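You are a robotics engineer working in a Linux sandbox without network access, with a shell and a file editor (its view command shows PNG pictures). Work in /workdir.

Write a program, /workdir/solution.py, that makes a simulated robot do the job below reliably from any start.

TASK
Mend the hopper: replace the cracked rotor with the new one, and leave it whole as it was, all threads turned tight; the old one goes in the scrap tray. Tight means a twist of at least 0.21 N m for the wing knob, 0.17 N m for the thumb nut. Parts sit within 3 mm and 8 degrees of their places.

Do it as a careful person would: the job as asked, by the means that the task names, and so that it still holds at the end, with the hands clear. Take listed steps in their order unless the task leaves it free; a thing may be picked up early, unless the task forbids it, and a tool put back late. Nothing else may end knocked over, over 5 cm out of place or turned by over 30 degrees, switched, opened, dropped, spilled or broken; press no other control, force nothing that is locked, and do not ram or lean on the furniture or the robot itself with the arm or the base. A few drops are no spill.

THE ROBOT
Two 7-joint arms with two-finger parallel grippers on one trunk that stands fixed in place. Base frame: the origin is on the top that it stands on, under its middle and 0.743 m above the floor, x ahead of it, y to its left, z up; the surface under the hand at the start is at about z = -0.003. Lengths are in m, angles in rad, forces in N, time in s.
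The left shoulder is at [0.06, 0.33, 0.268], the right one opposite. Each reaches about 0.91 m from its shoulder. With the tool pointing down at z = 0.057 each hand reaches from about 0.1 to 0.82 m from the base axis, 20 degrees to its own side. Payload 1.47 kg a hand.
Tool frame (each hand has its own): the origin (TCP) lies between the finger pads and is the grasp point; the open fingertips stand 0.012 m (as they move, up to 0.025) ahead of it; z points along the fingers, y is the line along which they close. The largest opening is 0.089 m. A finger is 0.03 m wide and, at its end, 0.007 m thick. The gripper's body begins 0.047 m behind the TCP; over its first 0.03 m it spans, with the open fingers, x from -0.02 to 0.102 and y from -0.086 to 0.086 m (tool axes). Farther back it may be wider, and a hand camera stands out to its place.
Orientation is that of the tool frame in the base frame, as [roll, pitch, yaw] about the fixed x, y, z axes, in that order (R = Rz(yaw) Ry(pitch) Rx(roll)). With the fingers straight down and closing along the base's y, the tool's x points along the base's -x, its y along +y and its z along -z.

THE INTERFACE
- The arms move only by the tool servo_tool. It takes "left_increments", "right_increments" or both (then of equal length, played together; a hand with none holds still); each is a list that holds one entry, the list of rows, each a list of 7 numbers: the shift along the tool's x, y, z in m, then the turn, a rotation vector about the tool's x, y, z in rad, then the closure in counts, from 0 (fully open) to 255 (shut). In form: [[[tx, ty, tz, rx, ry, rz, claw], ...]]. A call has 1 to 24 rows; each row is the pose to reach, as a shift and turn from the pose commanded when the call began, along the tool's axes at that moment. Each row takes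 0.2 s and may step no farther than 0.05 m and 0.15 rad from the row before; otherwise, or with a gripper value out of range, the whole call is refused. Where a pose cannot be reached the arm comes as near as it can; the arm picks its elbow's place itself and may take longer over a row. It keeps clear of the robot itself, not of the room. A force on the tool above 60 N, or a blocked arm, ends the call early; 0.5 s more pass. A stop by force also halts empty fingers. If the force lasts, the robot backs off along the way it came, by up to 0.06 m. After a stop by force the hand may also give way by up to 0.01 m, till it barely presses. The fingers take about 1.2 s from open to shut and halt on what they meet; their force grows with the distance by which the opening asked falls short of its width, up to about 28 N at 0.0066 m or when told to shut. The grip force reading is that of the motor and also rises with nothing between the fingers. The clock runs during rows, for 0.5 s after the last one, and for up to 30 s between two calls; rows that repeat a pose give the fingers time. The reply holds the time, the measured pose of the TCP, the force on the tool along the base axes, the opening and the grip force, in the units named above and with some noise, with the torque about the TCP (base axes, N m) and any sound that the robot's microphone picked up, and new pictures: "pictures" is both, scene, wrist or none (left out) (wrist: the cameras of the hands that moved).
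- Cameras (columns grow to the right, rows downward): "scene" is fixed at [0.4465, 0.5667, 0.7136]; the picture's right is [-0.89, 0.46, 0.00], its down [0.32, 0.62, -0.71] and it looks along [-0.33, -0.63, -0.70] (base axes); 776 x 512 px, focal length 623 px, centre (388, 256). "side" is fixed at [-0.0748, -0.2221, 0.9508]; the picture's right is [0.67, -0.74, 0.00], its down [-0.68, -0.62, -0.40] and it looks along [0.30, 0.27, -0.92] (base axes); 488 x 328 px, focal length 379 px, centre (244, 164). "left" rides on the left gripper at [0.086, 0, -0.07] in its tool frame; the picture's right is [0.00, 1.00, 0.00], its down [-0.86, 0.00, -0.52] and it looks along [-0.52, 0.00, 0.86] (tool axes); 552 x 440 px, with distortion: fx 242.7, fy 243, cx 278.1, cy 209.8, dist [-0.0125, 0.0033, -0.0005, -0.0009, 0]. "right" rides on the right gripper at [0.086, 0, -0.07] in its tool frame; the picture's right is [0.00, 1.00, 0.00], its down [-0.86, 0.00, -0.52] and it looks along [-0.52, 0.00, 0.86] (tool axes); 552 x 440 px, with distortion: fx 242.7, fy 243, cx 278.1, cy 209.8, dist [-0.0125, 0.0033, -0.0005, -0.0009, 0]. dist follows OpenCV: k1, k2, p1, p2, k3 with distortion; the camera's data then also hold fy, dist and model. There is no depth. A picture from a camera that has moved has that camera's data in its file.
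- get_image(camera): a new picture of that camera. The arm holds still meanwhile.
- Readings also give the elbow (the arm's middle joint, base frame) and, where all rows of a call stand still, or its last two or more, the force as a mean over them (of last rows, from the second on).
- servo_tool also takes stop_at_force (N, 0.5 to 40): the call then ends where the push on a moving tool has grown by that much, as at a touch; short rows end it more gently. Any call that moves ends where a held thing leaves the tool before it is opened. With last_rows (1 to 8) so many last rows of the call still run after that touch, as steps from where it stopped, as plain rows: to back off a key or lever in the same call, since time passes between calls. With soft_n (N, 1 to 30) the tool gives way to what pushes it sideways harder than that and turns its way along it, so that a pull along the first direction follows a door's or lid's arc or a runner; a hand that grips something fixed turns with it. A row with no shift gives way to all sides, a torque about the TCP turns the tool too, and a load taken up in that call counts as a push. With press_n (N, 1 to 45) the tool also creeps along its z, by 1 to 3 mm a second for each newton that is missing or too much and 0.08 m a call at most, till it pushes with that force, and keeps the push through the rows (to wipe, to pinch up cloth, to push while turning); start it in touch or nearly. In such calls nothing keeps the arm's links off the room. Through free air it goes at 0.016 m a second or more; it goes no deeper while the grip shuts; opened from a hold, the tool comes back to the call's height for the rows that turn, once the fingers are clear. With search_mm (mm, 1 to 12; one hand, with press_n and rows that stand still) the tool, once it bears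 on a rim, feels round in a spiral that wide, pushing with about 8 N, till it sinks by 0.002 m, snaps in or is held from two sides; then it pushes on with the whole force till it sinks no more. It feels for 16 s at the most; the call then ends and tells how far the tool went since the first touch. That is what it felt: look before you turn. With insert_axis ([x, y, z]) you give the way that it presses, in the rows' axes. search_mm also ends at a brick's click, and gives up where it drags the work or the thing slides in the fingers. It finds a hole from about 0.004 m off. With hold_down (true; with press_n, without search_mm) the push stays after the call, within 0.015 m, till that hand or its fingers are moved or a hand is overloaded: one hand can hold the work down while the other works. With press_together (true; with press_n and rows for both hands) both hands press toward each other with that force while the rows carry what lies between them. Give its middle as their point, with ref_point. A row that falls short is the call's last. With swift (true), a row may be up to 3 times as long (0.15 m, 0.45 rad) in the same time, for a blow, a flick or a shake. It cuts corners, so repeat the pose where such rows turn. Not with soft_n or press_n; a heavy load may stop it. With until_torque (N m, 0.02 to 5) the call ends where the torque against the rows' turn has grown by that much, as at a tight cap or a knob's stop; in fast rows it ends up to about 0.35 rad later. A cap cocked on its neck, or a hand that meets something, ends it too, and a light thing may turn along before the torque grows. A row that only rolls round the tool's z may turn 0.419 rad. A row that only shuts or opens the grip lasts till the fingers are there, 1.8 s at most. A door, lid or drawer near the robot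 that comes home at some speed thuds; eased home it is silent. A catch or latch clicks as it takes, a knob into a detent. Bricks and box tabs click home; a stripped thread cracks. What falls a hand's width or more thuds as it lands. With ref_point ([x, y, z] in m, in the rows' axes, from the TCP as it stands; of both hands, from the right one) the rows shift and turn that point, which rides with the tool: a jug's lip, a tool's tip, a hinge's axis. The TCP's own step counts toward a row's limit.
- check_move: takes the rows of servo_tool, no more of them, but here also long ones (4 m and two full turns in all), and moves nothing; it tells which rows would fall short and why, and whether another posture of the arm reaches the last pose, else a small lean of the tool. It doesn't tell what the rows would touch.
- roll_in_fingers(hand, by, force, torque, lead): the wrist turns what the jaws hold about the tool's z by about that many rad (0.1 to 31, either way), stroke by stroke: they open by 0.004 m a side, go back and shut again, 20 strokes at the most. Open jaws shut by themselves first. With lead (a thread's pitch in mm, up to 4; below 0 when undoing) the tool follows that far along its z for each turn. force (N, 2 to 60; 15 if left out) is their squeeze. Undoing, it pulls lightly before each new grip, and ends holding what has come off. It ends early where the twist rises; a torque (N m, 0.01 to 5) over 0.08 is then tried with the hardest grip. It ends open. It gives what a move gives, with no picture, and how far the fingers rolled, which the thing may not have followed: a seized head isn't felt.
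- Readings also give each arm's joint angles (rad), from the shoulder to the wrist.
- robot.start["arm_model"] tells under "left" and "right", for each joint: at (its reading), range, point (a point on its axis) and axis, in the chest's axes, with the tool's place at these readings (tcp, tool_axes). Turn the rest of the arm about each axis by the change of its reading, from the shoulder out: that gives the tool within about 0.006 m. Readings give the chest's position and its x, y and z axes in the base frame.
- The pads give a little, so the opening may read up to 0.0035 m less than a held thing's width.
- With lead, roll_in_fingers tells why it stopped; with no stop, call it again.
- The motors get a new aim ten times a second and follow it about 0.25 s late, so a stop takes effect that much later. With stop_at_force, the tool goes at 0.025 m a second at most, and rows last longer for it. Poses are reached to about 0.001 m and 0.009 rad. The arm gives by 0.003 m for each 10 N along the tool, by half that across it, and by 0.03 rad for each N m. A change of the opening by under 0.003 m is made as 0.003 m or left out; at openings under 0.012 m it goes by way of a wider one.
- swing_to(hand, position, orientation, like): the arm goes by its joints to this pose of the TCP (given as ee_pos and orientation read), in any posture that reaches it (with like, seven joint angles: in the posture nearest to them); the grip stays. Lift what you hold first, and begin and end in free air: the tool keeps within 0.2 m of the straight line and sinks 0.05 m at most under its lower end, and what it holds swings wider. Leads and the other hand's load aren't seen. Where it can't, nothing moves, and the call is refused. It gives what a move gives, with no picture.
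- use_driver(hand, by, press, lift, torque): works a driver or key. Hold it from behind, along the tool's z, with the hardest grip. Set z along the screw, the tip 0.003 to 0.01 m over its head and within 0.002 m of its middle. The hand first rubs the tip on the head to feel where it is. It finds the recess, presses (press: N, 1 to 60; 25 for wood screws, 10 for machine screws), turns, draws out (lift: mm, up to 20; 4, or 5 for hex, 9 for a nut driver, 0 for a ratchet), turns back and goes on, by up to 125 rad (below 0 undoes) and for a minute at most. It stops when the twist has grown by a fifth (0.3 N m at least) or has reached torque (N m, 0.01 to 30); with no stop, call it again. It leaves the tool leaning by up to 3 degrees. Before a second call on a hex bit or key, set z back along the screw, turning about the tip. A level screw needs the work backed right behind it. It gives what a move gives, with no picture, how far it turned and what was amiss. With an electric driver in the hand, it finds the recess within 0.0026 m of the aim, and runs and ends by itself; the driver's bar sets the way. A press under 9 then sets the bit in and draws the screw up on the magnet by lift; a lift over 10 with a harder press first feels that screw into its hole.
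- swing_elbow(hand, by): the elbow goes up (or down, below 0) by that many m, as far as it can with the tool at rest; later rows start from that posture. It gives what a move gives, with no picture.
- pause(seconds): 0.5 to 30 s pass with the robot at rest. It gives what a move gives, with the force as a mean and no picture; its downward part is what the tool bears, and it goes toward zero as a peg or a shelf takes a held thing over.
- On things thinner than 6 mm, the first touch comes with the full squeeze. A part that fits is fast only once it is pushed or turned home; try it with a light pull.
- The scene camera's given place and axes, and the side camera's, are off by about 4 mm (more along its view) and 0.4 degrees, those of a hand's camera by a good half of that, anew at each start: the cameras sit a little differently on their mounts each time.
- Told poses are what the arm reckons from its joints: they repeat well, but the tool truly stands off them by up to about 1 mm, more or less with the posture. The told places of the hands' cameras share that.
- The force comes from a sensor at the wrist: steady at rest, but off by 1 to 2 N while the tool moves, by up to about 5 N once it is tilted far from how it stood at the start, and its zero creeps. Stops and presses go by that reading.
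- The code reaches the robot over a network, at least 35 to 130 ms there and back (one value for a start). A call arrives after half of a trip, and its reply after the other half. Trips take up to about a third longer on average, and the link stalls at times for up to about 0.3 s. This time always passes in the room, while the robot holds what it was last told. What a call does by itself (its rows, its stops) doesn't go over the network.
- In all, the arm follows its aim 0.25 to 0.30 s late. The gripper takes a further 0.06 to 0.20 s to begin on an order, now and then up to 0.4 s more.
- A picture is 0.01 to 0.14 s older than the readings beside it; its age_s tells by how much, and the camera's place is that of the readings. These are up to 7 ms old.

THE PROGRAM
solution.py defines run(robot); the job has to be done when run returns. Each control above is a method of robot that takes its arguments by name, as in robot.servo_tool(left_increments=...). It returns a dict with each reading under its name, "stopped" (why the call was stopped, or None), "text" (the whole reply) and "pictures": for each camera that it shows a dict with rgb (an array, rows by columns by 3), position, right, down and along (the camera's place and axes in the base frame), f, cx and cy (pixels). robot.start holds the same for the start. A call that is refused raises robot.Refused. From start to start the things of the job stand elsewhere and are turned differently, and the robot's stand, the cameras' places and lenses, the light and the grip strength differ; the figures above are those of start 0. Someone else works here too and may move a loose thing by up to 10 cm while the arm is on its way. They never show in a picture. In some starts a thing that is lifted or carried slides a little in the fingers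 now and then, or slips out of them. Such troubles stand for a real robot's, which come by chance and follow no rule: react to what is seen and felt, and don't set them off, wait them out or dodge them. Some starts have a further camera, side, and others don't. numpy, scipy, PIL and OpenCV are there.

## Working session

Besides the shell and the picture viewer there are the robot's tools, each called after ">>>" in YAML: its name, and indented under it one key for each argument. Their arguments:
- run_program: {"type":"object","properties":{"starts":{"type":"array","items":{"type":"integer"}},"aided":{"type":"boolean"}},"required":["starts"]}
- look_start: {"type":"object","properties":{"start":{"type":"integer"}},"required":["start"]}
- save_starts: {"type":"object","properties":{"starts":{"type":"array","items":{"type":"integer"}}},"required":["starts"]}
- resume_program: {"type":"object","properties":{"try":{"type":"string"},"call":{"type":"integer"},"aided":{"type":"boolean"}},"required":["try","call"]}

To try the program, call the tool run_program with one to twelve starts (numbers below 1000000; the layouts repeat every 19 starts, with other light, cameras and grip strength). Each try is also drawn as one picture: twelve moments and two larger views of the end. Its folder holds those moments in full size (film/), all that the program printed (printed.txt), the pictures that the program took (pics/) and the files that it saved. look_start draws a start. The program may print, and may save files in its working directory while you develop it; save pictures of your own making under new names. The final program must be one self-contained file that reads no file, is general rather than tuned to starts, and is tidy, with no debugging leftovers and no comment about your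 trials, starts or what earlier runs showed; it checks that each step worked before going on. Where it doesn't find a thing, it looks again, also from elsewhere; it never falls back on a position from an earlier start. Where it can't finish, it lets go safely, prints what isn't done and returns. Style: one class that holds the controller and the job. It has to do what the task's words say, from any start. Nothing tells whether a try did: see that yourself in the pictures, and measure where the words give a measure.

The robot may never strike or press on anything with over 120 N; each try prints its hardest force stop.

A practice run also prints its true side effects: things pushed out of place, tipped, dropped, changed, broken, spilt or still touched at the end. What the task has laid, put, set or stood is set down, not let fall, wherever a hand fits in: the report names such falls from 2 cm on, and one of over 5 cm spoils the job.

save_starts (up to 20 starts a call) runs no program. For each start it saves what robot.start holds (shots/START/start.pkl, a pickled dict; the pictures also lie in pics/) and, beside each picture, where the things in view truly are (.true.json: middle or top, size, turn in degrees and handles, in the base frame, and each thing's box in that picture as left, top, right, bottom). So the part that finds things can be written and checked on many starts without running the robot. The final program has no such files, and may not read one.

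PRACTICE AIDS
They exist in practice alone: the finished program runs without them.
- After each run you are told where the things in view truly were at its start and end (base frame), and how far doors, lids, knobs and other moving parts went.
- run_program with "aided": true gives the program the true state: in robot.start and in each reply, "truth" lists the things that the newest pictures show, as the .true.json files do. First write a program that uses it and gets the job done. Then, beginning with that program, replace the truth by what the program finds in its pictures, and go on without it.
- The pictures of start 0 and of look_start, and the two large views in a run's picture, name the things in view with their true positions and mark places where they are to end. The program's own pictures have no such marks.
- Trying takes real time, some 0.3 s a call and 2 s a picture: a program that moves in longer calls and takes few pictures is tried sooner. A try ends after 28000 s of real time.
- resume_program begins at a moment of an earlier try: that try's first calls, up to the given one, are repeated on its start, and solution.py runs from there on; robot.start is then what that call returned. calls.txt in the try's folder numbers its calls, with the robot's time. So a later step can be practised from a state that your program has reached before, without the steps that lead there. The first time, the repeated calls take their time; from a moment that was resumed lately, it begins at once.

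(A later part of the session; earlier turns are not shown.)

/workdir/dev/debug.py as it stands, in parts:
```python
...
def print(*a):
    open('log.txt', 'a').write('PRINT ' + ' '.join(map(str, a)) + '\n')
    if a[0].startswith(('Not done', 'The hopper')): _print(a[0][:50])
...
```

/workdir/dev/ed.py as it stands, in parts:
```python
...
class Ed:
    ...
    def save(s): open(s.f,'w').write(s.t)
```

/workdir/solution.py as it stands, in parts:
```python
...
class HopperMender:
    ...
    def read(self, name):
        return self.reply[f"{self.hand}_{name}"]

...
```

```bash
cd /workdir && python3 - <<'E'
import glob, re
from PIL import Image, ImageDraw
W=Image.new('RGB',(4*480,3*317))
for i,s in enumerate(range(224,236)):
    im=Image.open(sorted(glob.glob(f'runs/056_start{s}/film/*.png'))[-1]).convert('RGB').resize((480,317))
    ImageDraw.Draw(im).text((4,4),str(s),fill=(255,255,0)); W.paste(im,(i%4*480,i//4*317))
W.save('/tmp/ends.png')
k,n=[],[]
for r in ('050','051','056'):
    for f in sorted(glob.glob(f'runs/{r}_*/printed.txt')):
        t=open(f).read()
        k+=map(float,re.findall(r'knob took a twist of ([\d.]+)',t)); n+=map(float,re.findall(r'nut took a twist of ([\d.]+)',t))
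        tr=[l for l in t.splitlines() if l.startswith('Trying')]
        if tr: print(f.split('/')[1], [x.split(': ',1)[1] for x in tr])
print(len(k),min(k),max(k),len(n),min(n),max(n))
E
cmp solution.py runs/056_start235/solution.py && echo final-file-is-the-tested-one
```

```text
050_start200 ['the bowl slipped out of the fingers']
050_start201 ['the thumb nut is not between the fingers']
050_start203 ['the bowl is not between the fingers']
050_start205 ['the arm fell short']
050_start207 ['something is in the way of the cracked rotor']
050_start210 ['the thumb nut is not between the fingers']
050_start211 ['the wing knob is not between the fingers']
051_start212 ['it found no way there; nothing moved']
051_start217 ['the wing knob has moved']
051_start220 ['the fingers met something over the bowl']
051_start222 ['the new rotor is not between the fingers']
056_start224 ['the arm fell short', 'the thumb nut is not between the fingers']
056_start234 ['the thumb nut slipped out of the fingers', 'the thumb nut slipped out of the fingers']
056_start235 ['the thumb nut is not between the fingers']
36 0.38 0.64 72 0.23 0.42
final-file-is-the-tested-one
```

View /tmp/ends.png

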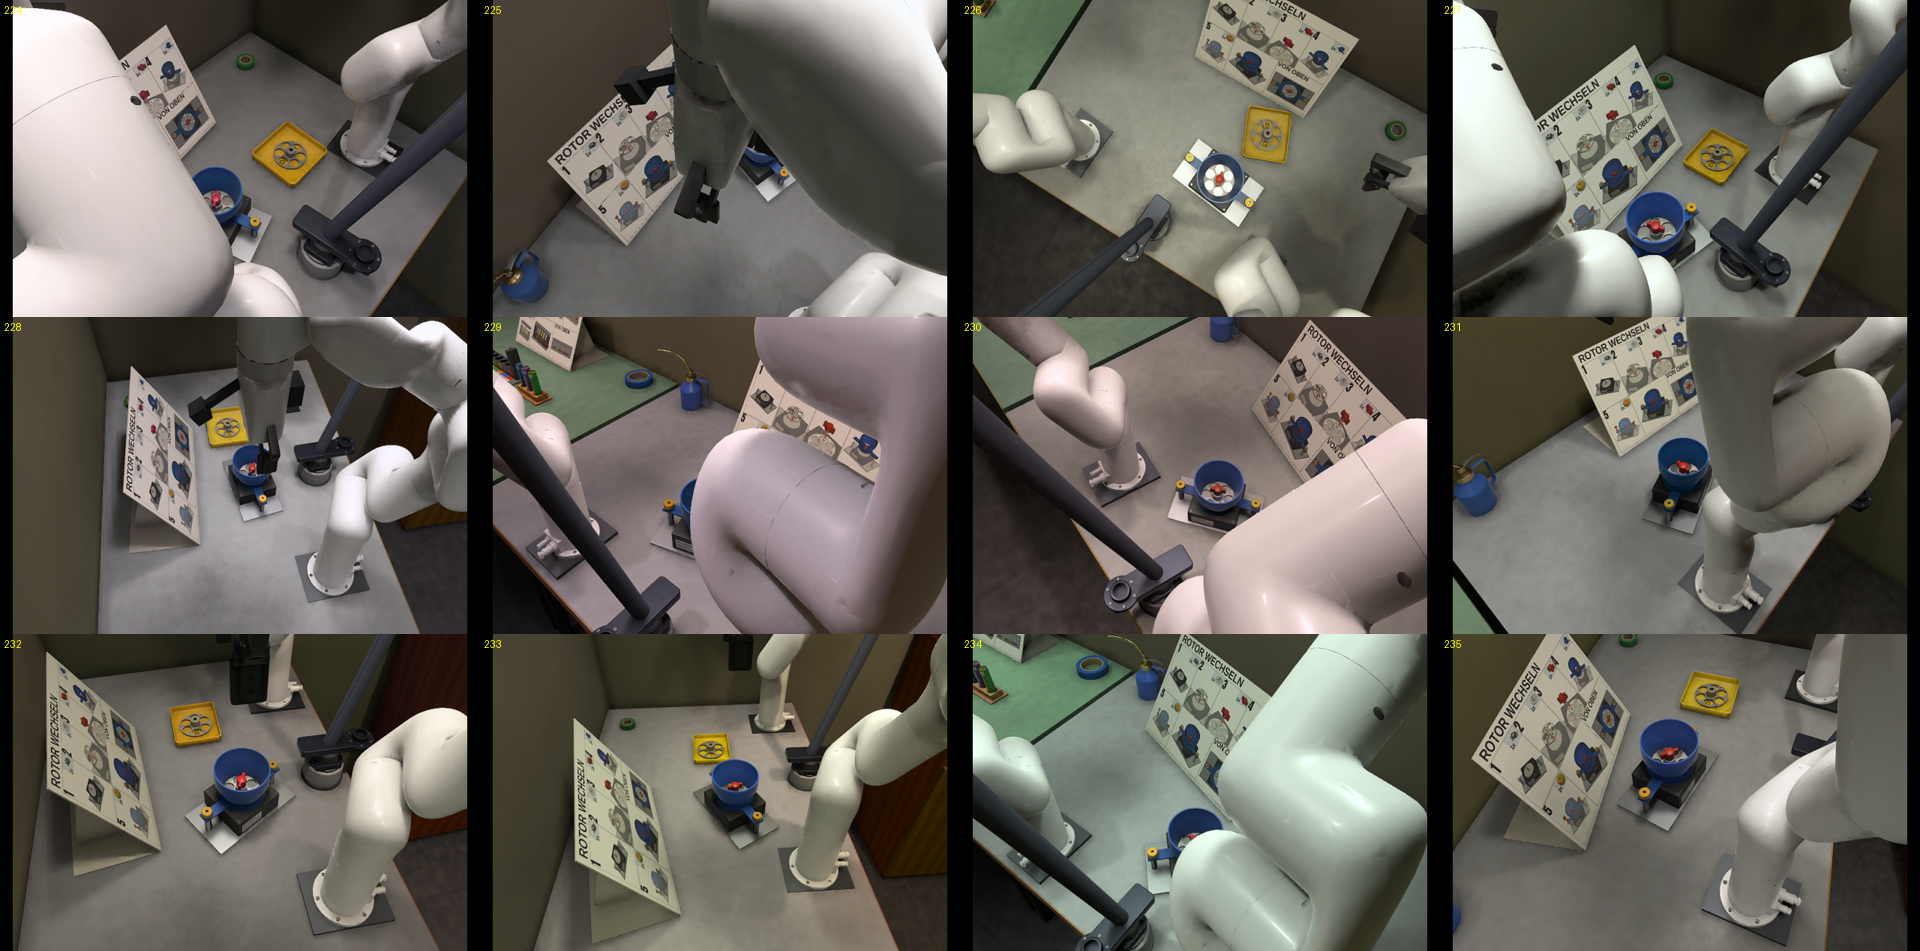

